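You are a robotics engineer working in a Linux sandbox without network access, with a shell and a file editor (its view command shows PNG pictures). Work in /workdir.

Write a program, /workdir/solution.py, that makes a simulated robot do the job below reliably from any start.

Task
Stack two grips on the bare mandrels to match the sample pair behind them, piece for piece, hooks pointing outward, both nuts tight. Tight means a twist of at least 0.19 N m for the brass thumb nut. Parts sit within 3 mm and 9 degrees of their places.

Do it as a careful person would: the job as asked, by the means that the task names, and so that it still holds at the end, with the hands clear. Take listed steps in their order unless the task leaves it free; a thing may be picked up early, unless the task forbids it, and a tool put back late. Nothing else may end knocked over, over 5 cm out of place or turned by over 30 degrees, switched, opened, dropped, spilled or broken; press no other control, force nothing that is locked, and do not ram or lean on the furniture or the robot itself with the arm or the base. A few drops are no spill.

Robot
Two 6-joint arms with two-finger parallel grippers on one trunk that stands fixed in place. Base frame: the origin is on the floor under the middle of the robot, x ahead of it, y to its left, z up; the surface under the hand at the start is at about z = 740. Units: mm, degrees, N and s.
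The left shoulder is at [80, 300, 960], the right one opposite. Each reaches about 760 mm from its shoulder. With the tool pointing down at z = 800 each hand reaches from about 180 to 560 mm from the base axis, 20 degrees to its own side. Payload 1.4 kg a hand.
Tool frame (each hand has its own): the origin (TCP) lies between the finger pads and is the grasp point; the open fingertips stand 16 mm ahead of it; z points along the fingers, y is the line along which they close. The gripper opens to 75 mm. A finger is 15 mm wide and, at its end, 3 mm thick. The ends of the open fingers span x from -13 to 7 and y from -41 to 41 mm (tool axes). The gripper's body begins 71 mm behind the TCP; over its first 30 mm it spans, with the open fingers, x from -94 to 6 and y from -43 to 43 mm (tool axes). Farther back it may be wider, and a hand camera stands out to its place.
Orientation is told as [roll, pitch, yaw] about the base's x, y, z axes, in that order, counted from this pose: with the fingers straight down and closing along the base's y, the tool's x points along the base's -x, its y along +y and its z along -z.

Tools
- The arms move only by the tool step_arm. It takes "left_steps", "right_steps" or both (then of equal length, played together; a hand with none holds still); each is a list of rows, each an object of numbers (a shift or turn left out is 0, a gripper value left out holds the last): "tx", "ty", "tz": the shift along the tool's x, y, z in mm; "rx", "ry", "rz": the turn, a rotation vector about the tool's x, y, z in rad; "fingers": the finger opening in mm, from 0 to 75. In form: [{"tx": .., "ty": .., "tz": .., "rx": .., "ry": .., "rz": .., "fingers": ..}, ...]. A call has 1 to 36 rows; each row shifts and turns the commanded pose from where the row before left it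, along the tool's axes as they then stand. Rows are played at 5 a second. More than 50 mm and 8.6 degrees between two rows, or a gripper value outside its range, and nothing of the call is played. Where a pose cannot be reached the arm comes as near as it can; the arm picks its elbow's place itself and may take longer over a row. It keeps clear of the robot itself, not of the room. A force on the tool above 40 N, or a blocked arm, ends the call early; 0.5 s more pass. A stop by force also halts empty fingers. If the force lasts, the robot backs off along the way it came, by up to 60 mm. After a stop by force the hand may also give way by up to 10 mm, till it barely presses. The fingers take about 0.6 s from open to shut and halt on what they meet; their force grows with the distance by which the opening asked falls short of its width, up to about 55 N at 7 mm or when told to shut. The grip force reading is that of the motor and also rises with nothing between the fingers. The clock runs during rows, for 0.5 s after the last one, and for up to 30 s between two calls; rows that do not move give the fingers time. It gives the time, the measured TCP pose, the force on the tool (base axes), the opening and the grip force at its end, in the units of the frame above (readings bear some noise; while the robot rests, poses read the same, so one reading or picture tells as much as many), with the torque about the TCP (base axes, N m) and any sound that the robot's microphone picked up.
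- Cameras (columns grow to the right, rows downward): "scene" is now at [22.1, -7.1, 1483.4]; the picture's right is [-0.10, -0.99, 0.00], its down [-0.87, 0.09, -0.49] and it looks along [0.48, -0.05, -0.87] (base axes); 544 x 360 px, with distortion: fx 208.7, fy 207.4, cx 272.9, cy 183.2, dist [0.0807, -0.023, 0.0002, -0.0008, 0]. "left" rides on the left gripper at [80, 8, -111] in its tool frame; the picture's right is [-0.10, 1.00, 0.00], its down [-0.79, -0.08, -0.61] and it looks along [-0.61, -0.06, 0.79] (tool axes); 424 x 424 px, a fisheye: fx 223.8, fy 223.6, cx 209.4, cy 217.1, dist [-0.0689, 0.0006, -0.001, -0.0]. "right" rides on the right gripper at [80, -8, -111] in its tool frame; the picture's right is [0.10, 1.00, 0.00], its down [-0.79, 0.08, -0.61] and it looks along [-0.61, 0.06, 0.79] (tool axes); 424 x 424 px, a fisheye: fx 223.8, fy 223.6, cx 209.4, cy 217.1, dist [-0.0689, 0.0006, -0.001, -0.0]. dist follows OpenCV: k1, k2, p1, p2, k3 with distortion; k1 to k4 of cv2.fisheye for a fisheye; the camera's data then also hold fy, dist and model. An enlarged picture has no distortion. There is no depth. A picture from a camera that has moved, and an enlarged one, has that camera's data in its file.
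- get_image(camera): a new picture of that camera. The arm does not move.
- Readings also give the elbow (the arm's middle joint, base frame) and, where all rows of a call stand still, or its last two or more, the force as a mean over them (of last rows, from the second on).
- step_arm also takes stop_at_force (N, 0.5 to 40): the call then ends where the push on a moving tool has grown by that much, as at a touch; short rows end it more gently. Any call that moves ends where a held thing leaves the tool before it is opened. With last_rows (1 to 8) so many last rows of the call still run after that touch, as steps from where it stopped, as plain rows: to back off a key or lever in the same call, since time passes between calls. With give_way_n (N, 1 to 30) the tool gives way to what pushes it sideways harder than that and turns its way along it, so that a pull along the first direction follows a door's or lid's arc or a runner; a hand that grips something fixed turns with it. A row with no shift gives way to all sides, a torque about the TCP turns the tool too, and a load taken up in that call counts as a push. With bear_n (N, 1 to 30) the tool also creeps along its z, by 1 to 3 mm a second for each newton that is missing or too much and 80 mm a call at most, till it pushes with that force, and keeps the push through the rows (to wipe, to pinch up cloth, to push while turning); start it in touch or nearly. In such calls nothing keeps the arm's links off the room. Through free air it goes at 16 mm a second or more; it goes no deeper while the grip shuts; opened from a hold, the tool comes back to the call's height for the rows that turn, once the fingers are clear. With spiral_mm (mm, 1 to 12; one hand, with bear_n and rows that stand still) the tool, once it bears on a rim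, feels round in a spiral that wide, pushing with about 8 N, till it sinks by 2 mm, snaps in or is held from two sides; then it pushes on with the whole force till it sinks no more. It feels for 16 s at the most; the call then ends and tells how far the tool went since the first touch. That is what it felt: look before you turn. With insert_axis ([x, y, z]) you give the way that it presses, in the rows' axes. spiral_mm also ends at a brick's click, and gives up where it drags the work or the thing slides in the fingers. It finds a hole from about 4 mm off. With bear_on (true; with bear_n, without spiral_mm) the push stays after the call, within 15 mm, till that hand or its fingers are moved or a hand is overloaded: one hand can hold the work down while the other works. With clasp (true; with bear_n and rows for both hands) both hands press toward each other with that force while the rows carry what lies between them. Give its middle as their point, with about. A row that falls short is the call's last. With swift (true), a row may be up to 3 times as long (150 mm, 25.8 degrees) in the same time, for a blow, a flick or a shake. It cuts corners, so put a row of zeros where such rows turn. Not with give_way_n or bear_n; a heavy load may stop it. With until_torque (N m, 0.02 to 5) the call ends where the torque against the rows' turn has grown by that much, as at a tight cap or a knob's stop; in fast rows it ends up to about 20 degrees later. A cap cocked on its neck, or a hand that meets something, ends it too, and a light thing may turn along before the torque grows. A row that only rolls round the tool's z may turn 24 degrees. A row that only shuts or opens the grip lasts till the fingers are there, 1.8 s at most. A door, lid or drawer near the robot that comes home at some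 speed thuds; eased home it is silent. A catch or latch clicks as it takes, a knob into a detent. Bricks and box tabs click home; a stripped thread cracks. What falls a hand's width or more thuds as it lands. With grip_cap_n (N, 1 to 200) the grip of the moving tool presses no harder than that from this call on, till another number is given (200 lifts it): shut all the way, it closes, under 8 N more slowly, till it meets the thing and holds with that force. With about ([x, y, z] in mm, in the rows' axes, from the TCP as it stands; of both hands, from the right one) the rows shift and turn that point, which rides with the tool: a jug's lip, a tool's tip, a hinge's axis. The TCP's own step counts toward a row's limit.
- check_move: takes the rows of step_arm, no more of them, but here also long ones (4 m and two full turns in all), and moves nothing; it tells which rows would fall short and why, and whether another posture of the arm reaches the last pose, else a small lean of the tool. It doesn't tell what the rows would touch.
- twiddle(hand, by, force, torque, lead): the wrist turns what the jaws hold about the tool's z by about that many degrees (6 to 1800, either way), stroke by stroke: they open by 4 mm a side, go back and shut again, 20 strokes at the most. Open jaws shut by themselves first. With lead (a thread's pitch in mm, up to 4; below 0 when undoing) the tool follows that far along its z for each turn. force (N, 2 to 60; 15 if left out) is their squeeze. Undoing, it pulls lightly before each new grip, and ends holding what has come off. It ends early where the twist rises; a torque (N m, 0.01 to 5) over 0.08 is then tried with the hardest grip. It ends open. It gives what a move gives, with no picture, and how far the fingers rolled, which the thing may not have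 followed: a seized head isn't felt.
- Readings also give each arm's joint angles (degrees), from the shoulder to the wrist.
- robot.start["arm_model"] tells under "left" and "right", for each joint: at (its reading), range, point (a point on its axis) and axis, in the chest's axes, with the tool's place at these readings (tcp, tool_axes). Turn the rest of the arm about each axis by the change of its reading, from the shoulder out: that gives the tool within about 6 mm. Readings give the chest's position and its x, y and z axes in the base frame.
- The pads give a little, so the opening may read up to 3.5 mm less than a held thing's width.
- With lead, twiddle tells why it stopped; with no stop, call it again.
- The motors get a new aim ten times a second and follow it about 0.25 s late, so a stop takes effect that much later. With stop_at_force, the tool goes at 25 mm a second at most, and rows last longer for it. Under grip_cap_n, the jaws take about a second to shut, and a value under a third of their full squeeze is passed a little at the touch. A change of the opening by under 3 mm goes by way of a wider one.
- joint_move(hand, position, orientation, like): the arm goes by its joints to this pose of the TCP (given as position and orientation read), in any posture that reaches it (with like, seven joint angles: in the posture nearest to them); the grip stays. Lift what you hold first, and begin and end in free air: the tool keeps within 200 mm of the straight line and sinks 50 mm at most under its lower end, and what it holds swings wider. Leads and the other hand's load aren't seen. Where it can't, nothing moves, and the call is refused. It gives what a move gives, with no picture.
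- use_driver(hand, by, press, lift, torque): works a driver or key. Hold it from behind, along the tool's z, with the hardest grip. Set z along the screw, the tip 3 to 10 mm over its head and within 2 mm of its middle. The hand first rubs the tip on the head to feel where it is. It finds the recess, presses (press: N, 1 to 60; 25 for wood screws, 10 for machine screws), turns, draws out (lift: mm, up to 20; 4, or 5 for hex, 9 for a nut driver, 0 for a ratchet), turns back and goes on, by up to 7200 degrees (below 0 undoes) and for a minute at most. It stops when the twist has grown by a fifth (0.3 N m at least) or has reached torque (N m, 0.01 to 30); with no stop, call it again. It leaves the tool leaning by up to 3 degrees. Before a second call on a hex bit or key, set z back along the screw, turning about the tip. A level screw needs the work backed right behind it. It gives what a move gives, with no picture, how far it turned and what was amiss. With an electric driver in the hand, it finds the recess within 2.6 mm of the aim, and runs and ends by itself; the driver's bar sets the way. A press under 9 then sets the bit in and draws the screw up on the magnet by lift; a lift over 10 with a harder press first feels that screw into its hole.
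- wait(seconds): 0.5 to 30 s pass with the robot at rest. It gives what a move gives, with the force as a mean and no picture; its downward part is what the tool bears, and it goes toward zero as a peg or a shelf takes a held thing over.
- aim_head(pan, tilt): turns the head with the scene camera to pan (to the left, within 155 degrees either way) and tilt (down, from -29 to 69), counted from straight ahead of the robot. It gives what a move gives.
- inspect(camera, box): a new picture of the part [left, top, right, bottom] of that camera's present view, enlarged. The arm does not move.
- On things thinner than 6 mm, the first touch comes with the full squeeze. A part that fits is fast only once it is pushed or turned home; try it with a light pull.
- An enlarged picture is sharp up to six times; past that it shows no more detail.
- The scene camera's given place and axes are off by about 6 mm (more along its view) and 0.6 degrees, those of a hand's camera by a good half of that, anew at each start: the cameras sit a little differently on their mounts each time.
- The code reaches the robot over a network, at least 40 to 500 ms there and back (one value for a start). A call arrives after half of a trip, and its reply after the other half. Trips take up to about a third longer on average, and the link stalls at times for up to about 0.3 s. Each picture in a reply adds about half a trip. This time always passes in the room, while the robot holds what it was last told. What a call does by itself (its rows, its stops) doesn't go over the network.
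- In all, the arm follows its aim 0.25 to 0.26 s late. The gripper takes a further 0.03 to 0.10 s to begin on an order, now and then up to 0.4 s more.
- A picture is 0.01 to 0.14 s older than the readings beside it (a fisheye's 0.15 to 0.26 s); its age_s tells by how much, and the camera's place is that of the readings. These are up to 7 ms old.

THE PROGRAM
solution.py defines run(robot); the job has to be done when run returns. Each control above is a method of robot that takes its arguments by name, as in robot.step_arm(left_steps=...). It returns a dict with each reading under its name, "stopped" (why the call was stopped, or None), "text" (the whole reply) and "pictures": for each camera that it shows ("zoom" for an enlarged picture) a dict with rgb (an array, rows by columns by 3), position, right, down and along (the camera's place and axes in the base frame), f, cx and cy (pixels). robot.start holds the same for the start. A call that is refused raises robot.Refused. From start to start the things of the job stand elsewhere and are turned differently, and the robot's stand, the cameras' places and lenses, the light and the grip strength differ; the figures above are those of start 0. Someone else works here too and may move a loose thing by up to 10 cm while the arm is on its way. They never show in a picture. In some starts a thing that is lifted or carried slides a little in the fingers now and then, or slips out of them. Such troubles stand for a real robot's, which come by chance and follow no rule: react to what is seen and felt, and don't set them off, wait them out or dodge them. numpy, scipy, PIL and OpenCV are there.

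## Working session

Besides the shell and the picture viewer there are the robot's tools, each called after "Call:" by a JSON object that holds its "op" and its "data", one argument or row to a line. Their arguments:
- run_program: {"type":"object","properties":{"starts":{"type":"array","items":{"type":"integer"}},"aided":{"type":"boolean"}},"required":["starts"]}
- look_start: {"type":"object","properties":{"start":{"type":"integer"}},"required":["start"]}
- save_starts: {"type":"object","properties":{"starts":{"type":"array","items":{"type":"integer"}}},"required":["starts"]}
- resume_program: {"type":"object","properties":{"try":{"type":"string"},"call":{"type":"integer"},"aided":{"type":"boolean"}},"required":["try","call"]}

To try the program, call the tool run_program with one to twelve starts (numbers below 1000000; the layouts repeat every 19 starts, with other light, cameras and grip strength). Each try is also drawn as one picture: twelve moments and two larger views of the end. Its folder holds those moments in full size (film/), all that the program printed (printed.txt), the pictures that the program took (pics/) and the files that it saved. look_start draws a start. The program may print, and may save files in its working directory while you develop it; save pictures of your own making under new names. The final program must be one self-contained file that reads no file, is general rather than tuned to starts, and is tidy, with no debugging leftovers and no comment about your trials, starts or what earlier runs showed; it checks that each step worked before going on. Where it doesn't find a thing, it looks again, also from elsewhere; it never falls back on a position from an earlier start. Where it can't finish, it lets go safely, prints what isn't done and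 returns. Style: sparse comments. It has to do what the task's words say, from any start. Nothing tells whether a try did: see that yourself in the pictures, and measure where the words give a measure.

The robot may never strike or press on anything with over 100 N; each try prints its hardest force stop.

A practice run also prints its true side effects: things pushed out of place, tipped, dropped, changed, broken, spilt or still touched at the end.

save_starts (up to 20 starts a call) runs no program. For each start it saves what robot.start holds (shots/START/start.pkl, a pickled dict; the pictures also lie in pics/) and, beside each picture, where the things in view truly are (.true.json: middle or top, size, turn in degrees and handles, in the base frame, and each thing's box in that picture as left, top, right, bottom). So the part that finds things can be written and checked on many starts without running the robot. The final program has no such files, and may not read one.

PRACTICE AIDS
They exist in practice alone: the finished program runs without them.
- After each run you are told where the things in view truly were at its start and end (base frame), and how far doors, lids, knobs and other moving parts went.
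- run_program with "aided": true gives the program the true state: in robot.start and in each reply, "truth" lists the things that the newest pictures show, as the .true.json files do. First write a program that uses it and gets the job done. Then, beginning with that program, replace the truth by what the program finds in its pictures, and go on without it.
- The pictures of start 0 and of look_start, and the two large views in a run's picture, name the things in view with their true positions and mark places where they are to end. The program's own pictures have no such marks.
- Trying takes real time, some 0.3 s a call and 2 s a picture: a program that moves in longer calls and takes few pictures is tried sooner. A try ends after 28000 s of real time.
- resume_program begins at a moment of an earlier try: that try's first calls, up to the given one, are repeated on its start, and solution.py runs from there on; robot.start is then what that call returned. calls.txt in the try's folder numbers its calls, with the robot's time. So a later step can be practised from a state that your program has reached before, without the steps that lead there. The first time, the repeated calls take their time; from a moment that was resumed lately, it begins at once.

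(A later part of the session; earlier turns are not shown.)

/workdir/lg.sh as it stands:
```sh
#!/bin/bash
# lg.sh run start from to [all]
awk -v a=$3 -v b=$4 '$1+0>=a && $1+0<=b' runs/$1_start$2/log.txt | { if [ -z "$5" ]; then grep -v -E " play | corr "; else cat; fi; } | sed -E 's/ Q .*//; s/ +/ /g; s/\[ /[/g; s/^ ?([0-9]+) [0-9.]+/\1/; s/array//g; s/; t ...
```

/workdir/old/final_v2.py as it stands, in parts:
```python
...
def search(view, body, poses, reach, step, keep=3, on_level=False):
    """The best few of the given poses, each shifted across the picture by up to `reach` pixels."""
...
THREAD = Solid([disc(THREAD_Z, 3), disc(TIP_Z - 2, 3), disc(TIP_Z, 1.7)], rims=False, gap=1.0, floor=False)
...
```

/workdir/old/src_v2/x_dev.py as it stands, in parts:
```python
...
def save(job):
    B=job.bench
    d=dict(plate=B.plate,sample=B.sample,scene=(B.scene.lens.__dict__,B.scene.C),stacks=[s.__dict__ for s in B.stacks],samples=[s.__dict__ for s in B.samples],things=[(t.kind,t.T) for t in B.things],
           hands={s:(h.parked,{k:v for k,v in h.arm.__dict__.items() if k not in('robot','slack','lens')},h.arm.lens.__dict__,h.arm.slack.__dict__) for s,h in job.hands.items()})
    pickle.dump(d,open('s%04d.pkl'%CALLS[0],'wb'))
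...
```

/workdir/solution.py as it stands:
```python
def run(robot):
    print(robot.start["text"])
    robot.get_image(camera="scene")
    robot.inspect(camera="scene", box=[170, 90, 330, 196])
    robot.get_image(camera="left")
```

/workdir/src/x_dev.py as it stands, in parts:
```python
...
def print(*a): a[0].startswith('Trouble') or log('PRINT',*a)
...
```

View /tmp/row.png

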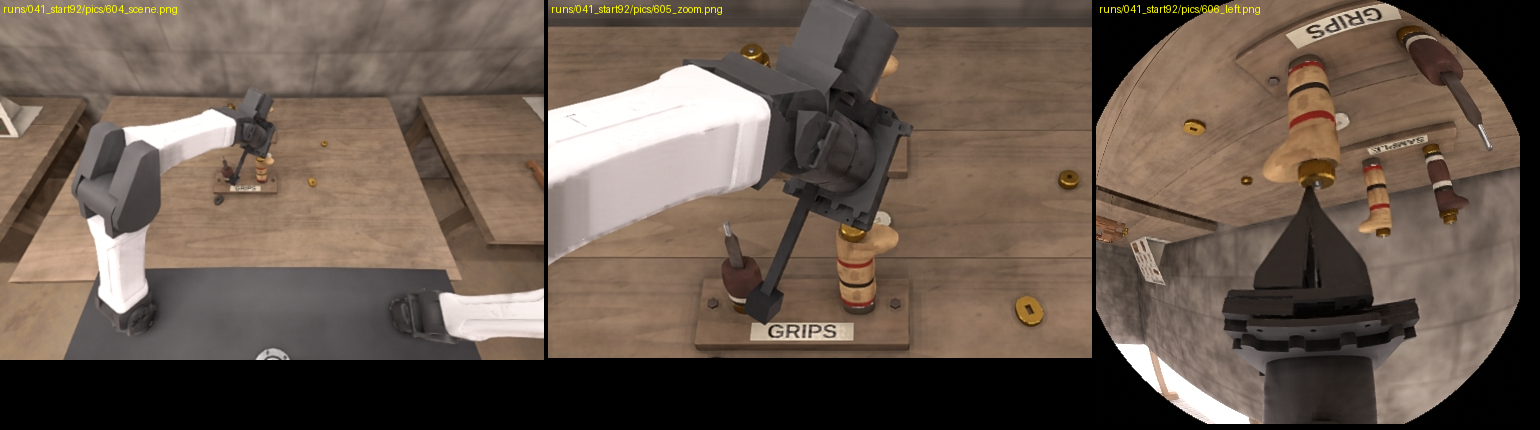

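```bash
cd /workdir && cp old/final_v2.py solution.py; W=130 ./lg.sh 039 82 1005 1100 all | grep -v corr; grep -h SCREW runs/039_*/log.txt | cut -c1-100
```

```text
1005 play r 1 T [497.9 3. 906.1] lag [0.6 1. 0.4] [0.2 -1.1 2.2] F [12.4 3. 1.7] Mz 0.70 w 23.2
1006 play r 1 T [497.7 2.7 905.8] lag [0.9 0.6 0. ] [0.1 -1.2 3. ] F [5.7 1.1 1.2] Mz 0.59 w 23.2
1007 play r 1 T [497.2 2.7 905.8] lag [1. 0.4 0.1] [-0.1 -1.2 3.7] F [5.7 0.4 1.3] Mz 0.62 w 23.2
1008 play r 1 T [496.8 3. 905.3] lag [1.1 0.4 -0.5] [-0.2 -1.5 3.7] F [-6.2 -4.6 -1.5] Mz 0.87 w 23.2
1009 play r 1 T [495.7 2.7 906.3] lag [0.6 -0.3 0.5] [-0.5 -1.1 3.4] F [8.9 2. 1.8] Mz 0.71 w 23.2
1010 play r 1 T [494.2 2.1 905.7] lag [-0.6 -1.3 -0.2] [-0.7 -0.6 2.7] F [-4.4 -5.8 0. ] Mz 0.58 w 23.7
1011 play r 1 T [493.3 2.5 906.5] lag [-1. -1.3 0.7] [-0.9 -0.5 3.4] F [8. 2.6 1.8] Mz 0.85 w 23.7
1012 play r 1 T [493.2 3.2 906.1] lag [-0.6 -1. 0.2] [-1.2 -0.5 3.8] F [1.5 -1.2 0.5] Mz 0.72 w 23.6
1013 play r 1 T [492.4 4.3 905.7] lag [-1.4 -0. -0.2] [0.1 0.4 0.9] F [-0.3 -1.4 0. ] Mz 0.09 w 41.6
1014 play r 8 T [498.9 3. 908.4] lag [-0.3 1. 2.7] [-0.1 -0.9 -0.4] F [8.5 4.2 1.9] Mz -0.04 w 41.6
1014 TWIST 0.71
1015 play r 1 T [498.3 2.1 905.8] lag [-1.1 1.5 3.2] [0.1 -0.7 -0.3] F [4.4 2. 1.5] Mz 0.02 w 41.6
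1016 play r 1 T [500.4 1.5 905.6] lag [1. 0.9 3. ] [0.1 -1. -0.3] F [-3.8 -1.8 0. ] Mz -0.08 w 23.2
1017 play r 1 T [498.7 2.7 905.8] lag [0. 0.9 0. ] [0.6 -1. 2. ] F [-4. -3.7 0.1] Mz 0.56 w 23.2
1018 play r 1 T [499.5 1.7 906.9] lag [1.4 -0.2 1.2] [0.4 -1.4 3. ] F [11.9 3.2 2.6] Mz 0.75 w 23.7
1019 play r 1 T [498. 2.8 906.9] lag [0.7 0.8 1.2] [0.2 -1.6 2.9] F [11.2 3.3 2.8] Mz 0.84 w 23.7
1020 play r 1 T [497.7 4.5 906.8] lag [1. 2.3 1.1] [0.4 -1.3 2.4] F [10.4 2.7 1.9] Mz 0.62 w 23.8
1021 play r 1 T [498.1 4.9 906.5] lag [1.9 2.6 0.8] [0.2 -1.4 2.5] F [6.1 1.3 1.2] Mz 0.43 w 23.2
1022 play r 1 T [497.8 3.9 907.2] lag [2.1 1.3 1.4] [0.1 -1.5 3.4] F [9. 4.5 1.4] Mz 0.61 w 23.2
1023 play r 1 T [496.9 4.4 906.9] lag [1.8 1.4 1.2] [-0.3 -1.3 3.8] F [6.2 2.1 1.7] Mz 0.72 w 23.2
1024 play r 1 T [496.5 5.1 907.2] lag [1.8 1.7 1.4] [-0.3 -1. 3.1] F [8. 2.7 1.2] Mz 0.73 w 23.2
1025 play r 1 T [496.8 6. 907.3] lag [2.5 2.3 1.5] [-0.1 -1.3 3.2] F [5.6 1.6 1.6] Mz 0.57 w 23.2
1026 play r 1 T [496.8 6.6 907.2] lag [2.9 2.4 1.5] [-0.4 -1.3 4. ] F [6.9 1.4 0. ] Mz 0.83 w 23.4
1027 play r 1 T [497.9 5.5 906.9] lag [4. 1.3 1.1] [-0.2 -1.3 4.3] F [0.6 0.2 0.4] Mz -0.01 w 41.5
1028 play r 7 T [499.6 2.8 908.1] lag [0.4 1.1 2.4] [-0.3 -1.9 4.3] F [2.8 1.4 0.6] Mz -0.04 w 41.5
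1028 TWIST 0.64
1029 play r 1 T [499.9 2.1 909.3] lag [-0.7 1.4 -0.2] [-0.4 -1.3 4.6] F [-4.5 -1.6 -2.1] Mz -0.03 w 41.5
1030 play r 1 T [500.3 2. 908.8] lag [-0.8 2.1 -0.5] [-0.2 -1.1 4.5] F [-7. -3.9 -1.5] Mz -0.06 w 41.5
1031 play r 1 T [500.4 1.7 909.3] lag [-1.2 2.5 0.3] [0.1 -1. 4.6] F [-1.7 -0.3 -0.9] Mz -0.03 w 41.5
1032 play r 1 T [500.3 1.8 909.4] lag [-1.3 2.6 0.4] [0.1 -1. 4.6] F [-2.4 -0.6 -0.2] Mz -0.01 w 41.5
1033 play r 1 T [500.5 1.5 909.9] lag [-1.1 2.3 1. ] [0.1 -1.4 4.4] F [1.6 0.3 0.6] Mz 0.04 w 23.2
1034 play r 1 T [498.9 2.7 910.3] lag [0.3 1. 4.5] [0. -2.1 6.3] F [5. 1. 3.2] Mz 0.27 w 23.1
1035 play r 1 T [498.4 3.3 910.3] lag [0.4 1.5 4.6] [0.2 -2.3 6.5] F [1.6 -1.3 2.2] Mz 0.51 w 23.1
1036 play r 1 T [498.3 4.3 910.8] lag [0.8 2.4 5. ] [0.3 -2.8 7.3] F [11.5 3. 3.5] Mz 0.85 w 23.4
1037 play r 1 T [498. 4.8 910.9] lag [1.1 2.8 5.3] [0.5 -3.1 7.9] F [8.6 2.8 3.9] Mz 0.66 w 23.4
1038 play r 1 T [498.4 5.9 910.9] lag [2.2 3.6 5.2] [0.4 -2.8 7. ] F [4.9 1.7 2. ] Mz 0.40 w 23.0
1039 play r 1 T [498.4 6.7 910.7] lag [2.8 4.2 5.1] [0.4 -3. 7.9] F [5.2 1.9 1.9] Mz 0.59 w 23.0
1040 play r 1 T [499.1 8.1 911.6] lag [3.9 5.1 6. ] [0.9 -2.7 6.2] F [8.2 4.1 2.4] Mz 0.30 w 22.0
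1041 play r 1 T [499.7 8.8 911.2] lag [5. 5.5 5.6] [0.9 -2.6 6.9] F [3.1 0.3 1.8] Mz 0.42 w 21.5
1042 !! None stopped in row 1 (right hand): the held thing left the tool
1042 play r 1 T [502.1 13.3 916.8] lag [0. 0. 0.] [0. 0. 0.] F [0.7 -0.3 -0.9] Mz 0.02 w 0.0
1043 play r 1 T [497.3 8.7 914.6] lag [3.4 4.1 8.9] [1.2 -1.4 0.3] F [5.3 2.8 0.8] Mz 0.10 w 0.0
1044 play r 1 T [493.9 8.1 912.8] lag [0. 3.6 7. ] [1. -0.4 0.3] F [-0.5 -1. 1. ] Mz 0.04 w 42.3
1045 play r 8 T [496.1 3.3 908. ] lag [-3.1 1.4 2.2] [-0.1 -0.1 0.1] F [-11.4 -5.3 -2.5] Mz -0.06 w 42.3
1045 TWIST 0.36
1046 play r 1 T [499.1 0.5 905.4] lag [-1.8 0.2 2.7] [-0.2 -0.3 0.1] F [-12.5 -5.1 -2.5] Mz -0.04 w 42.3
1047 play r 1 T [497.9 2.2 904.8] lag [-0.3 -1.5 2.4] [-0.3 -0.3 -0.2] F [0. 0.4 -0.1] Mz 0.04 w 42.3
1048 play r 1 T [499.6 2.5 903.6] lag [1.4 -1.2 1.2] [-0.3 -0.4 -0.2] F [-10.8 -5.6 -0.9] Mz -0.01 w 23.3
1049 !! None stopped in row 3 (right hand): the torque grew by the amount asked
1049 play r 17 T [499.2 3.9 903.6] lag [0. 0. 0.] [0. 0. 0.] F [-5.3 -3.4 0.4] Mz -0.07 w 23.3
1050 play r 1 T [499.1 4.3 904.5] lag [-0.1 0.4 0.9] [0. -0.1 0. ] F [-2.1 -1.5 -1. ] Mz -0.01 w 41.4
1051 play r 2 T [497.7 3.4 908.9] lag [-1.4 1.4 3. ] [0. -0.3 0.3] F [-3.4 0.1 0.2] Mz -0.07 w 41.4
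1051 stroke True gap 0.00
1052 play r 1 T [498.5 3. 905.8] lag [-2.6 2.5 3.4] [-0.1 -0.3 0.6] F [6.1 2.2 1.7] Mz 0.07 w 41.4
1053 play r 1 T [500.7 1.4 904.1] lag [-0.4 0.9 1.7] [-0.1 -0.5 0.4] F [-9.9 -4.4 0.3] Mz -0.10 w 23.3
1054 play r 1 T [499.2 3.7 905.2] lag [0.6 1.8 -0.5] [0.5 -1.1 2.4] F [2.1 -0.8 0.8] Mz 0.46 w 23.3
1055 play r 1 T [498.7 3.2 905.6] lag [0.6 1.4 -0.2] [0.2 -1.2 3.3] F [12.4 4.2 3.2] Mz 0.73 w 23.3
1056 play r 1 T [498.2 4.2 905.3] lag [0.8 2.3 -0.5] [0.1 -1.4 4.1] F [6. 1.5 0.6] Mz 0.64 w 23.8
1057 play r 1 T [497.9 3. 905. ] lag [1.2 1. -0.8] [-0.1 -1.1 3.5] F [1.8 -0.7 0.3] Mz 0.49 w 23.8
1058 play r 1 T [497.6 4.1 905.5] lag [1.4 1.8 -0.2] [-0.3 -1.1 2.8] F [6.2 1.9 1.6] Mz 0.41 w 23.4
1059 play r 1 T [497.6 4.8 905.7] lag [2. 2.2 -0. ] [-0. -1.3 3.5] F [4.9 0.5 -0.9] Mz 0.64 w 23.3
1060 play r 1 T [497.4 5.4 906.1] lag [2.2 2.5 0.4] [-0.1 -1.5 4.2] F [10.5 4.7 0.9] Mz 0.86 w 23.3
1061 play r 1 T [496.7 4.6 905.5] lag [2. 1.3 -0.2] [-0.4 -1. 3.8] F [6.8 1.6 2.2] Mz 0.65 w 23.1
1062 play r 1 T [496.9 6. 906.4] lag [2.5 2.2 0.7] [-0.2 -1.3 3.5] F [10.2 4.5 -0.2] Mz 0.56 w 23.4
1063 play r 1 T [496.4 5.9 905.7] lag [2.5 1.7 -0. ] [-0.5 -0.9 3.9] F [3.4 -1.6 1.9] Mz 0.79 w 23.4
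1064 play r 1 T [497. 5. 905.7] lag [3.1 0.8 -0. ] [-0.4 -0.9 4.1] F [0.2 0. 0.2] Mz 0.00 w 41.5
1065 play r 8 T [497.7 4. 909.2] lag [-1.5 2.2 3.4] [-0.4 -1.4 4.3] F [-10.7 -5. -2.2] Mz -0.06 w 41.5
1065 TWIST 0.63
1066 play r 1 T [501.1 1.3 910.9] lag [-0.9 2.7 1.7] [-0.5 -1. 4.5] F [2.7 1.3 0.3] Mz 0.05 w 41.5
1067 play r 1 T [500.9 1.4 910.6] lag [-1.1 2.8 1.4] [-0.5 -1. 4.5] F [1.6 1.4 0.9] Mz -0.02 w 41.5
1068 play r 1 T [500.9 1.4 910.6] lag [-1.1 2.8 1.4] [-0.5 -1. 4.5] F [1.5 1.6 0.6] Mz 0.03 w 41.5
1069 play r 1 T [500.9 1.4 910.6] lag [-1.1 2.8 1.4] [-0.5 -1. 4.5] F [1.1 1. 0.1] Mz -0.01 w 41.5
1070 play r 1 T [500.7 1.4 910.7] lag [-1.3 2.8 1.5] [-0.5 -1. 4.5] F [3.1 1.3 0.4] Mz 0.08 w 23.5
1071 play r 1 T [499. 2.6 911.2] lag [0.4 0.8 5.4] [-0.1 -1.9 5.9] F [6.3 1.5 4.5] Mz 0.41 w 23.5
1072 play r 1 T [498.4 1.5 911.1] lag [0.4 -0.3 5.4] [-0.1 -2.1 6.1] F [5.8 1. 2.2] Mz 0.32 w 23.4
1073 play r 1 T [497.8 0.3 911.5] lag [0.4 -1.6 5.6] [-0.2 -1.8 6.4] F [9.7 1.8 3.5] Mz 0.65 w 23.4
1074 !! None stopped in row 1 (right hand): the held thing left the tool
1074 play r 1 T [498.7 2.9 919.6] lag [0. 0. 0.] [0. 0. 0.] F [0.3 0. 0.3] Mz -0.02 w 0.0
1075 play r 1 T [498.9 3. 916.9] lag [2.7 0.4 11.2] [1.1 -0.8 -0.1] F [-5.7 -4.7 0.7] Mz 0.12 w 0.0
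1076 play r 1 T [498.9 3.3 917.4] lag [3.2 0.4 11.6] [0.8 -0.8 0.1] F [3.2 -1.1 5.5] Mz 0.07 w 0.0
1077 play r 1 T [498.5 3.7 917.5] lag [3.4 0.5 11.8] [0.8 -1. -0.1] F [-1.4 -1.1 2.6] Mz 0.03 w 0.0
1078 play r 1 T [497.8 3.8 917.2] lag [3.1 0.2 11.4] [0.7 -1.2 -0.1] F [-8. -6.4 0.7] Mz 0.14 w 0.0
1079 play r 1 T [497.6 4.5 917.7] lag [3.3 0.5 11.9] [0.7 -1.3 -0. ] F [4.8 0.7 6.6] Mz 0.14 w 0.0
1080 play r 1 T [497.9 5.1 916.2] lag [4.1 0.6 10.5] [0.7 -1.4 -0.2] F [-3.8 -2.8 0.6] Mz 0.05 w 0.0
1081 play r 1 T [496. 5. 911.8] lag [2.2 0.6 6. ] [0.4 -0.8 -0. ] F [-2. -1.6 0.5] Mz 0.03 w 41.7
1082 play r 8 T [498.4 3. 907.5] lag [-0.8 1. 1.7] [0.2 -0.3 0. ] F [3.8 1.7 0.5] Mz -0.04 w 41.7
1082 TWIST 0.08
1083 play r 1 T [500.3 3.2 904.8] lag [1.1 1.3 -1. ] [0.1 -0.5 0.1] F [-0.5 -0.4 0.1] Mz 0.02 w 23.7
1084 !! None stopped in row 3 (right hand): the torque grew by the amount asked
1084 play r 17 T [499.3 5.2 904.9] lag [0. 0. 0.] [0. 0. 0.] F [-6. -4.5 -4. ] Mz -0.05 w 23.8
1085 play r 1 T [500. 5.5 906.6] lag [0.7 0.3 1.7] [-0. -0.2 0.1] F [-0.7 0.3 -0.5] Mz 0.01 w 41.7
1086 play r 2 T [498.1 3.3 908.9] lag [-1.1 1.3 3. ] [-0.1 -0.6 0.3] F [2.4 1.9 0. ] Mz -0.06 w 41.7
1086 stroke True gap 0.00
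1087 play r 1 T [499.6 1.6 905.4] lag [-0.6 1. 2.8] [-0.3 -0.6 0.4] F [-2.6 -1.7 -1.8] Mz -0.05 w 41.7
1088 play r 1 T [500.5 2.1 905.8] lag [0.3 1.5 3.2] [-0.3 -0.7 0.4] F [-4. -1.9 0. ] Mz -0.06 w 23.3
1089 play r 1 T [499.1 4.4 906. ] lag [0.5 2.5 0.2] [0.5 -0.9 2.5] F [0.2 -1.2 -0.2] Mz 0.52 w 23.3
1090 play r 1 T [499. 5.3 906.4] lag [1. 3.5 0.7] [0.6 -1.5 3.2] F [12.6 4.5 3.4] Mz 0.82 w 23.5
1091 play r 1 T [499.9 4.3 906.6] lag [2.6 2.4 0.9] [0.6 -1.7 3.8] F [10.5 5.1 2.6] Mz 0.87 w 23.8
1092 play r 1 T [499.3 5.4 906.4] lag [2.5 3.4 0.7] [0.3 -1.7 4.1] F [8.4 3.1 0.5] Mz 0.60 w 23.6
1093 play r 1 T [499.1 7.2 906.5] lag [2.9 4.8 0.9] [0.4 -1.8 3.9] F [5.4 2.2 1.1] Mz 0.49 w 23.5
1094 play r 1 T [499.3 8. 906.7] lag [3.6 5.4 1.1] [0.2 -1.8 3.8] F [5.7 2.1 1.3] Mz 0.53 w 23.2
1095 play r 1 T [498.8 7.2 907. ] lag [3.6 4.3 1.4] [0.3 -1.9 4.4] F [10.4 4.8 0.3] Mz 0.83 w 23.1
1096 play r 1 T [497.8 6.4 907.2] lag [3.2 3.1 1.5] [-0.1 -1.6 4.5] F [10.3 4.9 1.7] Mz 0.86 w 23.7
1097 play r 1 T [498.8 5.4 907.3] lag [4.5 1.6 1.5] [-0.4 -1.3 4.2] F [3.3 0.7 -1.3] Mz 0.65 w 23.6
1098 play r 1 T [498.3 7.6 906.5] lag [4.4 3.4 0.8] [-0. -1.7 4. ] F [-3. -5.3 -1.4] Mz 0.78 w 23.6
1099 play r 1 T [498.5 7.5 906.4] lag [4.6 3.3 0.7] [0.2 -1.6 4. ] F [0.7 -0.5 0.5] Mz 0.02 w 42.5
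1100 play r 8 T [497.8 3.5 908.8] lag [-1.5 1.7 3.1] [-0. -1.8 3.9] F [-10.8 -4.8 -3.1] Mz -0.08 w 42.5
1100 TWIST 0.68
 604  906.3 SCREW right right (20, 95, -45)
 911 1460.6 SCREW right left (35, 95, -20)
 530  880.4 SCREW right right (25, 100, -40)
 762 1328.5 SCREW left left (25, 40, -95)
 335  631.1 SCREW right right (30, 95, -35)
 980 1976.1 SCREW left left (35, 40, -95)
```

```bash
cd /workdir && cat > solution.py <<'E'
def run(robot):
    r = robot.step_arm(left_steps=[dict(fingers=42)])
    print(r["text"])
    print({k: v for k, v in r.items() if k not in ("text", "pictures") and not k.startswith(("left_", "right_"))})
    r = robot.step_arm(left_steps=[dict(fingers=42)]*3)
    print(r["text"][:500])
E
grep -h -A12 -E "TWIST" runs/039_start84/log.txt | grep -E "TWIST|w 4[12]|STEP|play . [0-9]{2}" | sed -E 's/ Q .*//; s/ +/ /g' | cut -c1-130 | head -70
```

```text
 617 1092.0 TWIST 0.62
 629 1101.8 play r 1 T [494.6 -69. 907.4] lag [0.8 1.8 1.2] [ 0.7 -0. 1.9] F [0.9 0.5 0.2] Mz 0.12 w 42.1
 630 1104.2 TWIST 0.61
 642 1114.5 play r 1 T [497.8 -66.1 907.3] lag [3.9 4.7 1.4] [ 1.4 -0.7 1.9] F [ 1.5 -0.3 0. ] Mz 0.07 w 41.8
 643 1116.9 TWIST 0.49
 644 1119.3 play r 9 T [494.8 -70.2 904.6] lag [ 1.5 -0. -1.6] [0.5 0.2 0.8] F [6.8 2.5 0.6] Mz 0.09 w 41.8
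 645 1121.1 play r 6 T [463.3 -87.7 921. ] lag [ 0.3 -0.1 -3.3] [0.2 0.7 0.9] F [2.9 1.2 0.1] Mz 0.01 w 41.8
 645 1121.1 STEP real 1321 [6, 8]
 646 1128.0 play r 29 T [ 13. -622.9 977.2] lag [ 8.9 -7.7 -3. ] [ 0.3 -0. 1. ] F [-0.3 3.5 -0.9] Mz 0.01 w 41.8
 648 1135.4 play l 30 T [620.5 242.7 820.3] lag [-0.3 1.2 3.3] [ 0.3 -0.2 0.4] F [-7.6 -1.7 0.4] Mz 0.05 w 55.4
 857 1551.7 TWIST 0.57
 869 1561.6 play l 1 T [495. 55.9 906.3] lag [2.9 1.7 0.1] [ 0.4 -0.7 2.1] F [0.3 0.4 0.1] Mz 0.08 w 41.9
 870 1563.8 TWIST 0.55
 871 1564.6 play l 1 T [491.9 48. 906.9] lag [0.5 0.6 1.8] [-0.4 0.1 1.1] F [-3. 2.7 -0.4] Mz -0.02 w 41.9
 884 1577.0 TWIST 0.54
 885 1579.6 play l 9 T [491.8 55. 903.6] lag [-0.6 0.2 -2.6] [0.1 0.2 0.9] F [ 8.5 -5.6 0.9] Mz 0.01 w 42.0
 886 1581.4 play l 6 T [461.5 71.1 921.2] lag [ 0.2 0.2 -3.1] [0.2 0.4 1.1] F [ 1.4 -1.9 0.5] Mz 0.01 w 42.0
 887 1582.4 play l 2 T [461.5 71. 920.9] lag [ 0.2 0.1 -3.4] [0.2 0.4 1.1] F [ 1.8 -0.6 0. ] Mz 0.00 w 42.0
 890 1590.8 play l 28 T [ 5.2 615.8 979.8] lag [ 0.7 0.7 -0.2] [ 0.1 -0.2 -0.3] F [ 1.8 -4.6 -2.3] Mz 0.01 w 60.0
```

Call:
{"op": "resume_program", "data": {
  "try": "040_start92",
  "call": 550
}}

```text
start 92: the program ran to its end; ended at 1051 s after 2 calls; force stops 0; side effects: none; picture: runs/042_start92/film.png
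truly, at the start (base frame, mm): brass ferrule middle [542.0, 451.0, 748.0], turned -128.0 degrees; black horn ring middle [417.0, 194.0, 744.0], turned 139.0 degrees; white bone ring middle [618.0, 24.0, 744.0], turned 108.0 degrees; dark grip block middle [388.0, -39.0, 760.0], turned 38.0 degrees; white bone ring middle [602.0, -265.0, 744.0], turned 146.0 degrees; black horn ring middle [400.0, 285.0, 744.0], turned -35.0 degrees; dark hooked pommel middle [376.0, 553.0, 756.0], turned 178.0 degrees; brass end ring middle [493.0, -148.0, 744.0], turned -161.0 degrees; steel ferrule middle [413.0, 106.0, 748.0], turned 108.0 degrees; red resin ring middle [512.0, -68.0, 744.0], turned -101.0 degrees; pale grip block middle [334.0, 355.0, 754.0], turned 143.0 degrees; black horn ring middle [346.0, 104.0, 744.0], turned 44.0 degrees; pale grip block middle [546.0, 283.0, 754.0], turned -173.0 degrees; red resin ring middle [307.0, -91.0, 744.0], turned -39.0 degrees; pale hooked pommel middle [489.0, 360.0, 756.0], turned -89.0 degrees; brass thumb nut middle [382.0, -282.0, 746.0], turned -97.0 degrees
truly, at the end (base frame, mm): brass ferrule middle [495.0, 160.0, 764.0], turned 90.0 degrees; black horn ring middle [417.0, 194.0, 744.0], turned 139.0 degrees; dark grip block middle [495.0, 160.0, 808.0], turned -89.0 degrees; white bone ring middle [495.0, 160.0, 784.0], turned -90.0 degrees; black horn ring middle [495.0, 160.0, 776.0], turned -90.0 degrees; brass end ring middle [493.0, -148.0, 744.0], turned -161.0 degrees; steel ferrule middle [495.0, 40.0, 764.0], turned 90.0 degrees; red resin ring middle [495.0, 40.0, 776.0], turned -89.0 degrees; pale grip block middle [495.0, 40.0, 830.0], turned 88.0 degrees; black horn ring middle [495.0, 40.0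, 812.0], turned 90.0 degrees; pale grip block middle [495.0, 40.0, 794.0], turned 90.0 degrees; red resin ring middle [495.0, 40.0, 848.0], turned -91.0 degrees; pale hooked pommel middle [495.0, 27.0, 868.0], turned -92.0 degrees; brass thumb nut middle [495.0, 40.0, 890.0], turned 171.0 degrees; brass thumb nut middle [684.0, -214.0, 746.0], turned -45.0 degrees; grip sample middle [733.0, 100.0, 819.0], turned -90.0 degrees
t: 1049.5
left_position: [484.3, 20.1, 913.2]
left_orientation: [-4.0, -35.5, -22.9]
left_wrist_force: [-2.0, -1.9, 1.7]
left_mean force: [-1.03, -2.38, 1.75]
left_wrist_torque: [0.01, -0.02, 0.02]
left_grip_width: 41.9
left_gripper_force: 0.1
left_joint angles: [33.3, 31.2, 0.0, 84.4, 28.8, 92.1, 8.5]
left_elbow: [190.5, 213.2, 1186.1]
right_position: [15.2, -623.7, 978.6]
right_orientation: [2.9, -10.6, -104.2]
right_wrist_force: [0.0, 0.0, 0.8]
right_mean force: [-0.17, 0.01, -0.11]
right_wrist_torque: [0.02, -0.03, -0.01]
right_grip_width: 41.8
right_gripper_force: 0.1
right_joint angles: [-99.6, 11.5, 0.0, 91.4, 66.3, 88.0, 4.6]
right_elbow: [45.6, -371.3, 1222.5]
left joints allow a turn about the tool's z of: [130.0, -110.0]
chest position: [-0.2, -0.2, 959.9]
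chest axes: [[1.0, 0.0, 0.0001], [0.0, 1.0, 0.0001], [-0.0001, -0.0001, 1.0]]
head pan, tilt: [0.0, 58.0]
{'stopped': None, 't': 1049.5, "left joints allow a turn about the tool's z of": [130.0, -110.0], 'chest position': [-0.2, -0.2, 959.9], 'chest axes': [[1.0, 0.0, 0.0001], [0.0, 1.0, 0.0001], [-0.0001, -0.0001, 1.0]], 'head pan, tilt': [0.0, 58.0]}
t: 1050.9
left_position: [484.3, 20.1, 913.2]
left_orientation: [-4.0, -35.5, -22.9]
left_wrist_force: [-3.2, -2.3, 0.0]
left_mean force: [-2.66, -2.16, 1.47]
left_wrist_torque: [-0.02, 0.0, 0.02]
left_grip_width: 41.9
left_gripper_force: 0.1
left_joint angles: [33.3, 31.2, 0.0, 84.4, 28.8, 92.1, 8.5]
left_elbow: [190.5, 213.2, 1186.1]
right_position: [15.2, -623.7, 978.6]
right_orientation: [2.9, -10.6, -104.2]
right_wrist_force: [0.2, -0.8, 0.8]
right_mean force: [-0.1, -0.13, -0.2]
right_wris
```

```bash
cd /workdir && cp old/final_v2.py solution.py && export OMP_NUM_THREADS=1 && python3 - <<'E'
import glob,re,numpy as np,collections
np.set_printoptions(precision=1,suppress=True,linewidth=200)
logs=sorted(glob.glob('runs/03*/log.txt'))
print(collections.Counter(l.split('/')[1][:3] for l in logs))
num=lambda s:np.array([float(x) for x in s.split()])
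ends=[];gains=collections.defaultdict(list);pre=[]
for f in logs:
    L=open(f).read().splitlines(); last={}; ctx=''
    for l in L:
        if re.search(r' (PICK|PUT|THREAD|SCREW|DRAG) ',l): prev,ctx=ctx,l[12:].split()[0]
        m=re.search(r'play (.) (\d+) T \[(.*?)\] lag \[(.*?)\] \[(.*?)\]',l)
        if m:
            s,n=m[1],int(m[2]); T,lag,ang=num(m[3]),num(m[4]),num(m[5]); c=int(l[:4])
            if s in last and np.linalg.norm(T-last[s][0])>100:
                ends.append((np.linalg.norm(lag),np.linalg.norm(ang),np.linalg.norm(last[s][1]),np.linalg.norm(last[s][2]),f.split('/')[1],c,prev,ctx))
            last[s]=(T,lag,ang)
        m=re.search(r"piece \((.*?)\) gain (-?\d+)",l)
        if m: gains[m[1]].append(int(m[2]))
e=np.array([x[:4] for x in ends]); print(len(e)); print(np.percentile(e,[50,90,97,99,100],axis=0))
for x in sorted(ends,reverse=True)[:25]: print(np.array(x[:4]),*x[4:])
for k,v in gains.items(): print(k,len(v),sorted(v)[:14],np.median(v))
E
```

```text
Counter({'034': 10, '035': 10, '031': 9, '033': 8, '032': 6, '039': 6, '036': 4, '037': 4, '030': 1})Traceback (most recent call last):
  File "<stdin>", line 15, in <module>
NameError: name 'prev' is not defined. Did you mean: 'pre'?
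```

```bash
cd /workdir && export OMP_NUM_THREADS=1 && cat > drift.py <<'E'
import glob,re,sys,numpy as np,collections
np.set_printoptions(precision=1,suppress=True,linewidth=200)
logs=sorted(glob.glob('runs/%s*/log.txt'%sys.argv[1]))
num=lambda s:np.array([float(x) for x in s.split()])
ends=[];gains=collections.defaultdict(list)
for f in logs:
    L=open(f).read().splitlines(); last={}; ctx=prev=''
    for l in L:
        if re.search(r' (PICK|PUT|THREAD|SCREW|DRAG) ',l): prev,ctx=ctx,l[12:].split()[0]
        m=re.search(r'play (.) (\d+) T \[(.*?)\] lag \[(.*?)\] \[(.*?)\]',l)
        if m:
            s,n=m[1],int(m[2]); T,lag,ang=num(m[3]),num(m[4]),num(m[5]); c=int(l[:4])
            if s in last and np.linalg.norm(T-last[s][0])>100:
                ends.append((np.linalg.norm(lag),np.linalg.norm(ang),np.linalg.norm(last[s][1]),np.linalg.norm(last[s][2]),f.split('/')[1],c,prev,ctx))
            last[s]=(T,lag,ang)
        m=re.search(r"piece \((.*?)\) gain (-?\d+)",l)
        if m: gains[m[1]].append(int(m[2]))
e=np.array([x[:4] for x in ends]); print(len(e)); print(np.percentile(e,[50,90,97,99,100],axis=0))
for x in sorted(ends,reverse=True)[:25]: print(np.array(x[:4]),*x[4:])
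for k,v in gains.items(): print(k,len(v),sorted(v)[:14],np.median(v))
E
python3 drift.py 03
```

```text
5500
[[ 2.2  0.4  2.6  0.4]
 [ 4.   0.7  6.2  0.8]
 [ 5.2  0.8  8.2  1. ]
 [ 6.2  1.   9.7  1.2]
 [74.8 14.2 82.8 15.5]]
[74.8 14.2  4.   0.8] 032_start53 501 PICK PICK
[12.1  1.   3.3  1.2] 039_start84 646 THREAD SCREW
[10.4  1.6  8.7  1.2] 034_start65 804 PICK THREAD
[9.4 1.2 7.8 1. ] 032_start52 137 PICK THREAD
[9.1 1.1 9.7 1. ] 033_start62 904 PICK THREAD
[9.  1.1 6.1 0.4] 035_start73 96 PICK PUT
[ 8.6  0.9 12.2  1.3] 033_start60 719 PICK THREAD
[8.6 1.2 8.1 1. ] 034_start66 774 PICK THREAD
[8.5 0.4 1.2 0.4] 035_start70 993 THREAD DRAG
[8.1 0.4 9.3 0.4] 032_start55 624 PICK PUT
[8.1 0.5 2.2 0.7] 033_start62 650 SCREW PICK
[8.1 0.9 9.1 1.1] 032_start53 467 PICK THREAD
[7.9 1.3 5.8 0.8] 034_start56 740 PICK THREAD
[ 7.5  1.1 10.4  1.2] 039_start89 881 PICK THREAD
[ 7.5  1.1 10.4  1.1] 035_start77 589 PICK PUT
[7.5 1.1 6.5 0.8] 033_start56 720 PICK THREAD
[7.5 1.  3.3 0.3] 032_start55 652 THREAD PICK
[7.4 1.2 6.5 0.6] 031_start41 138 PICK PICK
[7.4 1.4 9.2 1.3] 033_start61 782 PICK THREAD
[7.3 0.8 6.6 0.2] 034_start63 465 PICK PUT
[7.2 0.8 6.3 0.9] 035_start76 833 PICK THREAD
[7.2 0.7 2.4 0.5] 033_start63 348 THREAD DRAG
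[7.2 0.5 6.7 0.9] 034_start69 352 PICK THREAD
[7.1 0.9 6.3 0.7] 035_start70 496 PICK THREAD
[7.1 0.7 2.3 0.4] 033_start56 586 THREAD PICK
'brass', 'ferrule' 736 [-26, -26, -25, -25, -25, -24, -24, -24, -24, -24, -24, -24, -24, -24] 0.0
'black', 'ring' 107 [-15, 0, 0, 10, 12, 13, 15, 15, 16, 16, 17, 17, 17, 17] 25.0
'white', 'ring' 76 [-20, -10, -9, -7, -7, 0, 0, 0, 0, 20, 22, 22, 23, 23] 33.0
'dark', 'long block' 296 [-50, -39, -39, -39, -39, -38, -38, -37, -37, -37, -37, -37, -37, -37] 0.0
'dark', 'pommel' 33 [11, 32, 38, 39, 39, 39, 40, 42, 43, 44, 44, 45, 47, 49] 53.0
'steel', 'ferrule' 61 [-36, -35, -26, -21, -21, -19, -16, -15, -13, -13, -12, -11, -10, -10] 17.0
'red', 'ring' 326 [-64, -29, -29, -28, -28, -27, -27, -27, -26, -26, -26, -26, -26, -25] 0.0
'pale', 'short block' 708 [-35, -29, -28, -27, -26, -26, -25, -25, -25, -25, -25, -25, -25, -24] 0.0
'brass', 'ring' 33 [3, 4, 6, 7, 8, 9, 12, 14, 14, 15, 15, 15, 15, 16] 17.0
'brass', 'nut' 283 [-40, -39, -33, -29, -26, -26, -25, -25, -23, -22, -21, -20, -20, -18] 0.0
'pale', 'pommel' 58 [-27, -25, -19, -17, -10, -8, -7, 0, 0, 0, 0, 0, 0, 0] 26.0
```

```bash
cd /workdir && cat > solution.py <<'E'
def run(robot):
    def say(tag, r):
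        print(tag, r["t"], r["left_position"], r["left_orientation"], r["left_wrist_force"], r["left_grip_width"], r["stopped"], r.get("sound"))
        return r
    r = say("open", robot.step_arm(left_steps=[dict(fingers=42)]))
    r = say("jump", robot.joint_move(hand="left", position=[493.0, 36.5, 903.0], orientation=[0.0, -35.3, -23.0], like=r["left_joint angles"]))
    print(r["text"][:300])
    r = say("shut", robot.step_arm(left_steps=[dict(fingers=0)], grip_cap_n=40))
    robot.get_image(camera="scene")
    robot.inspect(camera="left", box=[150, 120, 270, 240])
    robot.get_image(camera="left")
    r = say("open", robot.step_arm(left_steps=[dict(fingers=42)]))
E
```

```text
(no output)
```

Call:
{"op": "resume_program", "data": {
  "try": "040_start92",
  "call": 550
}}

```text
start 92: the program ran to its end; ended at 1056 s after 7 calls; force stops 0; side effects: gr nut a is still touched; picture: runs/043_start92/film.png
truly, at the start (base frame, mm): brass ferrule middle [542.0, 451.0, 748.0], turned -128.0 degrees; black horn ring middle [417.0, 194.0, 744.0], turned 139.0 degrees; white bone ring middle [618.0, 24.0, 744.0], turned 108.0 degrees; dark grip block middle [388.0, -39.0, 760.0], turned 38.0 degrees; white bone ring middle [602.0, -265.0, 744.0], turned 146.0 degrees; black horn ring middle [400.0, 285.0, 744.0], turned -35.0 degrees; dark hooked pommel middle [376.0, 553.0, 756.0], turned 178.0 degrees; brass end ring middle [493.0, -148.0, 744.0], turned -161.0 degrees; steel ferrule middle [413.0, 106.0, 748.0], turned 108.0 degrees; red resin ring middle [512.0, -68.0, 744.0], turned -101.0 degrees; pale grip block middle [334.0, 355.0, 754.0], turned 143.0 degrees; black horn ring middle [346.0, 104.0, 744.0], turned 44.0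 degrees; pale grip block middle [546.0, 283.0, 754.0], turned -173.0 degrees; red resin ring middle [307.0, -91.0, 744.0], turned -39.0 degrees; pale hooked pommel middle [489.0, 360.0, 756.0], turned -89.0 degrees; brass thumb nut middle [382.0, -282.0, 746.0], turned -97.0 degrees
truly, at the end (base frame, mm): brass ferrule middle [495.0, 160.0, 764.0], turned 90.0 degrees; black horn ring middle [417.0, 194.0, 744.0], turned 139.0 degrees; white bone ring middle [618.0, 24.0, 744.0], turned 108.0 degrees; dark grip block middle [495.0, 160.0, 808.0], turned -89.0 degrees; white bone ring middle [495.0, 160.0, 784.0], turned -90.0 degrees; black horn ring middle [495.0, 160.0, 776.0], turned -90.0 degrees; brass end ring middle [493.0, -148.0, 744.0], turned -161.0 degrees; steel ferrule middle [495.0, 40.0, 764.0], turned 90.0 degrees; red resin ring middle [495.0, 40.0, 776.0], turned -89.0 degrees; pale grip block middle [495.0, 40.0, 830.0], turned 88.0 degrees; black horn ring middle [495.0, 40.0, 812.0], turned 90.0 degrees; pale grip block middle [495.0, 40.0, 794.0], turned 90.0 degrees; red resin ring middle [495.0, 40.0, 848.0], turned -91.0 degrees; pale hooked pommel middle [495.0, 27.0, 868.0], turned -92.0 degrees; brass thumb nut middle [495.0, 40.0, 890.0], turned 171.0 degrees; brass thumb nut middle [684.0, -214.0, 746.0], turned -45.0 degrees
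open 1049.5 [484.3, 20.1, 913.2] [-4.0, -35.5, -22.9] [-2.0, -1.9, 1.7] 41.9 None None
jump 1050.5 [484.9, 19.9, 912.5] [-4.0, -35.8, -22.9] [-5.7, 0.1, 2.0] 42.2 None None
t: 1050.5
left_position: [484.9, 19.9, 912.5]
left_orientation: [-4.0, -35.8, -22.9]
left_wrist_force: [-5.7, 0.1, 2.0]
left_wrist_torque: [-0.06, -0.04, -0.01]
left_grip_width: 42.2
left_gripper_force: 0.0
left_joint angles: [33.4, 31.1, 0.0, 84.8, 28.1, 92.2, 8.5]
left_elbow: [190.5, 213.2, 1186.1
shut 1052.8 [494.1, 31.0, 911.6] [-1.0, -36.6, -22.7] [-0.6, -0.2, 0.7] 0.0 None None
open 1055.4 [494.8, 31.3, 912.0] [-0.7, -36.8, -23.0] [-0.4, -0.1, 0.3] 41.8 None None
```

```bash
cd /workdir && cat > solution.py <<'E'
def run(robot):
    def say(tag, r):
        print(tag, r["t"], r["left_position"], r["left_orientation"], r["left_wrist_force"], r["left_grip_width"], r["stopped"], r.get("sound"))
        robot.inspect(camera="left", box=[150, 120, 270, 240])
        return r
    robot.inspect(camera="left", box=[150, 120, 270, 240])
    r = say("open", robot.step_arm(left_steps=[dict(fingers=42)]))
    r = say("jump", robot.joint_move(hand="left", position=[493.0, 36.5, 903.0], orientation=[0.0, -35.3, -23.0], like=r["left_joint angles"]))
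    r = say("wait", robot.wait(seconds=2))
    r = say("jump up", robot.joint_move(hand="left", position=[493.0, 36.5, 930.0], orientation=[0.0, -35.3, -23.0], like=r["left_joint angles"]))
    r = say("jump down", robot.joint_move(hand="left", position=[493.0, 36.5, 903.0], orientation=[0.0, -35.3, -23.0], like=r["left_joint angles"]))
    r = say("shut", robot.step_arm(left_steps=[dict(fingers=0)], grip_cap_n=40))
    r = say("open", robot.step_arm(left_steps=[dict(fingers=42)]))
E
cat > all.py <<'E'
import glob,os,sys
from PIL import Image, ImageDraw
n=int(sys.argv[2])
ps=sorted(glob.glob(f'runs/{sys.argv[1]}/pics/*.png'),key=lambda p:int(os.path.basename(p).split('_')[0]))[-n:]
W=360
M=Image.new('RGB',(W*4,W*((len(ps)+3)//4)))
for i,p in enumerate(ps):
    im=Image.open(p).convert('RGB'); im.thumbnail((W,W)); M.paste(im,(i%4*W,i//4*W)); ImageDraw.Draw(M).text((i%4*W+3,i//4*W+3),os.path.basename(p),fill='yellow')
M.save('/tmp/all.png')
E
```

```text
(no output)
```

Call:
{"op": "resume_program", "data": {
  "try": "040_start92",
  "call": 550
}}

```text
start 92: the program ran to its end; ended at 1062 s after 15 calls; force stops 0; side effects: none; picture: runs/044_start92/film.png
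truly, at the start (base frame, mm): brass ferrule middle [542.0, 451.0, 748.0], turned -128.0 degrees; black horn ring middle [417.0, 194.0, 744.0], turned 139.0 degrees; white bone ring middle [618.0, 24.0, 744.0], turned 108.0 degrees; dark grip block middle [388.0, -39.0, 760.0], turned 38.0 degrees; white bone ring middle [602.0, -265.0, 744.0], turned 146.0 degrees; black horn ring middle [400.0, 285.0, 744.0], turned -35.0 degrees; dark hooked pommel middle [376.0, 553.0, 756.0], turned 178.0 degrees; brass end ring middle [493.0, -148.0, 744.0], turned -161.0 degrees; steel ferrule middle [413.0, 106.0, 748.0], turned 108.0 degrees; red resin ring middle [512.0, -68.0, 744.0], turned -101.0 degrees; pale grip block middle [334.0, 355.0, 754.0], turned 143.0 degrees; black horn ring middle [346.0, 104.0, 744.0], turned 44.0 degrees; pale grip block middle [546.0, 283.0, 754.0], turned -173.0 degrees; red resin ring middle [307.0, -91.0, 744.0], turned -39.0 degrees; pale hooked pommel middle [489.0, 360.0, 756.0], turned -89.0 degrees; brass thumb nut middle [382.0, -282.0, 746.0], turned -97.0 degrees
truly, at the end (base frame, mm): brass ferrule middle [495.0, 160.0, 764.0], turned 90.0 degrees; black horn ring middle [417.0, 194.0, 744.0], turned 139.0 degrees; white bone ring middle [618.0, 24.0, 744.0], turned 108.0 degrees; dark grip block middle [495.0, 160.0, 808.0], turned -89.0 degrees; white bone ring middle [495.0, 160.0, 784.0], turned -90.0 degrees; black horn ring middle [495.0, 160.0, 776.0], turned -90.0 degrees; brass end ring middle [493.0, -148.0, 744.0], turned -161.0 degrees; steel ferrule middle [495.0, 40.0, 764.0], turned 90.0 degrees; red resin ring middle [495.0, 40.0, 776.0], turned -89.0 degrees; pale grip block middle [495.0, 40.0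, 830.0], turned 88.0 degrees; black horn ring middle [495.0, 40.0, 812.0], turned 90.0 degrees; pale grip block middle [495.0, 40.0, 794.0], turned 90.0 degrees; red resin ring middle [495.0, 40.0, 848.0], turned -91.0 degrees; pale hooked pommel middle [495.0, 27.0, 868.0], turned -92.0 degrees; brass thumb nut middle [495.0, 40.0, 890.0], turned 171.0 degrees; brass thumb nut middle [684.0, -214.0, 746.0], turned -45.0 degrees
open 1049.9 [484.5, 20.3, 913.1] [-3.9, -35.5, -22.9] [-2.3, -3.0, 1.8] 41.9 None None
jump 1051.4 [485.3, 19.8, 912.9] [-3.9, -35.7, -22.9] [-1.1, -1.6, 3.6] 42.0 None None
wait 1054.5 [485.3, 19.8, 912.9] [-3.9, -35.7, -22.9] [-2.1, -2.5, 2.7] 42.0 None None
jump up 1056.0 [488.4, 30.1, 926.3] [-1.4, -34.7, -22.8] [0.9, -2.1, -2.0] 42.3 None None
jump down 1057.5 [493.6, 31.0, 912.2] [-1.1, -36.3, -22.8] [3.7, -3.5, 3.3] 42.3 None None
shut 1059.8 [496.1, 33.5, 911.8] [-0.4, -36.7, -22.8] [0.2, -0.1, 1.1] 0.0 None None
open 1061.6 [493.9, 33.2, 910.4] [-0.5, -36.2, -23.0] [-1.0, 0.0, -0.5] 41.4 None None
```

```bash
cd /workdir && cp old/final_v2.py solution.py && python3 all.py 044_start92 8
```

```text
(no output)
```

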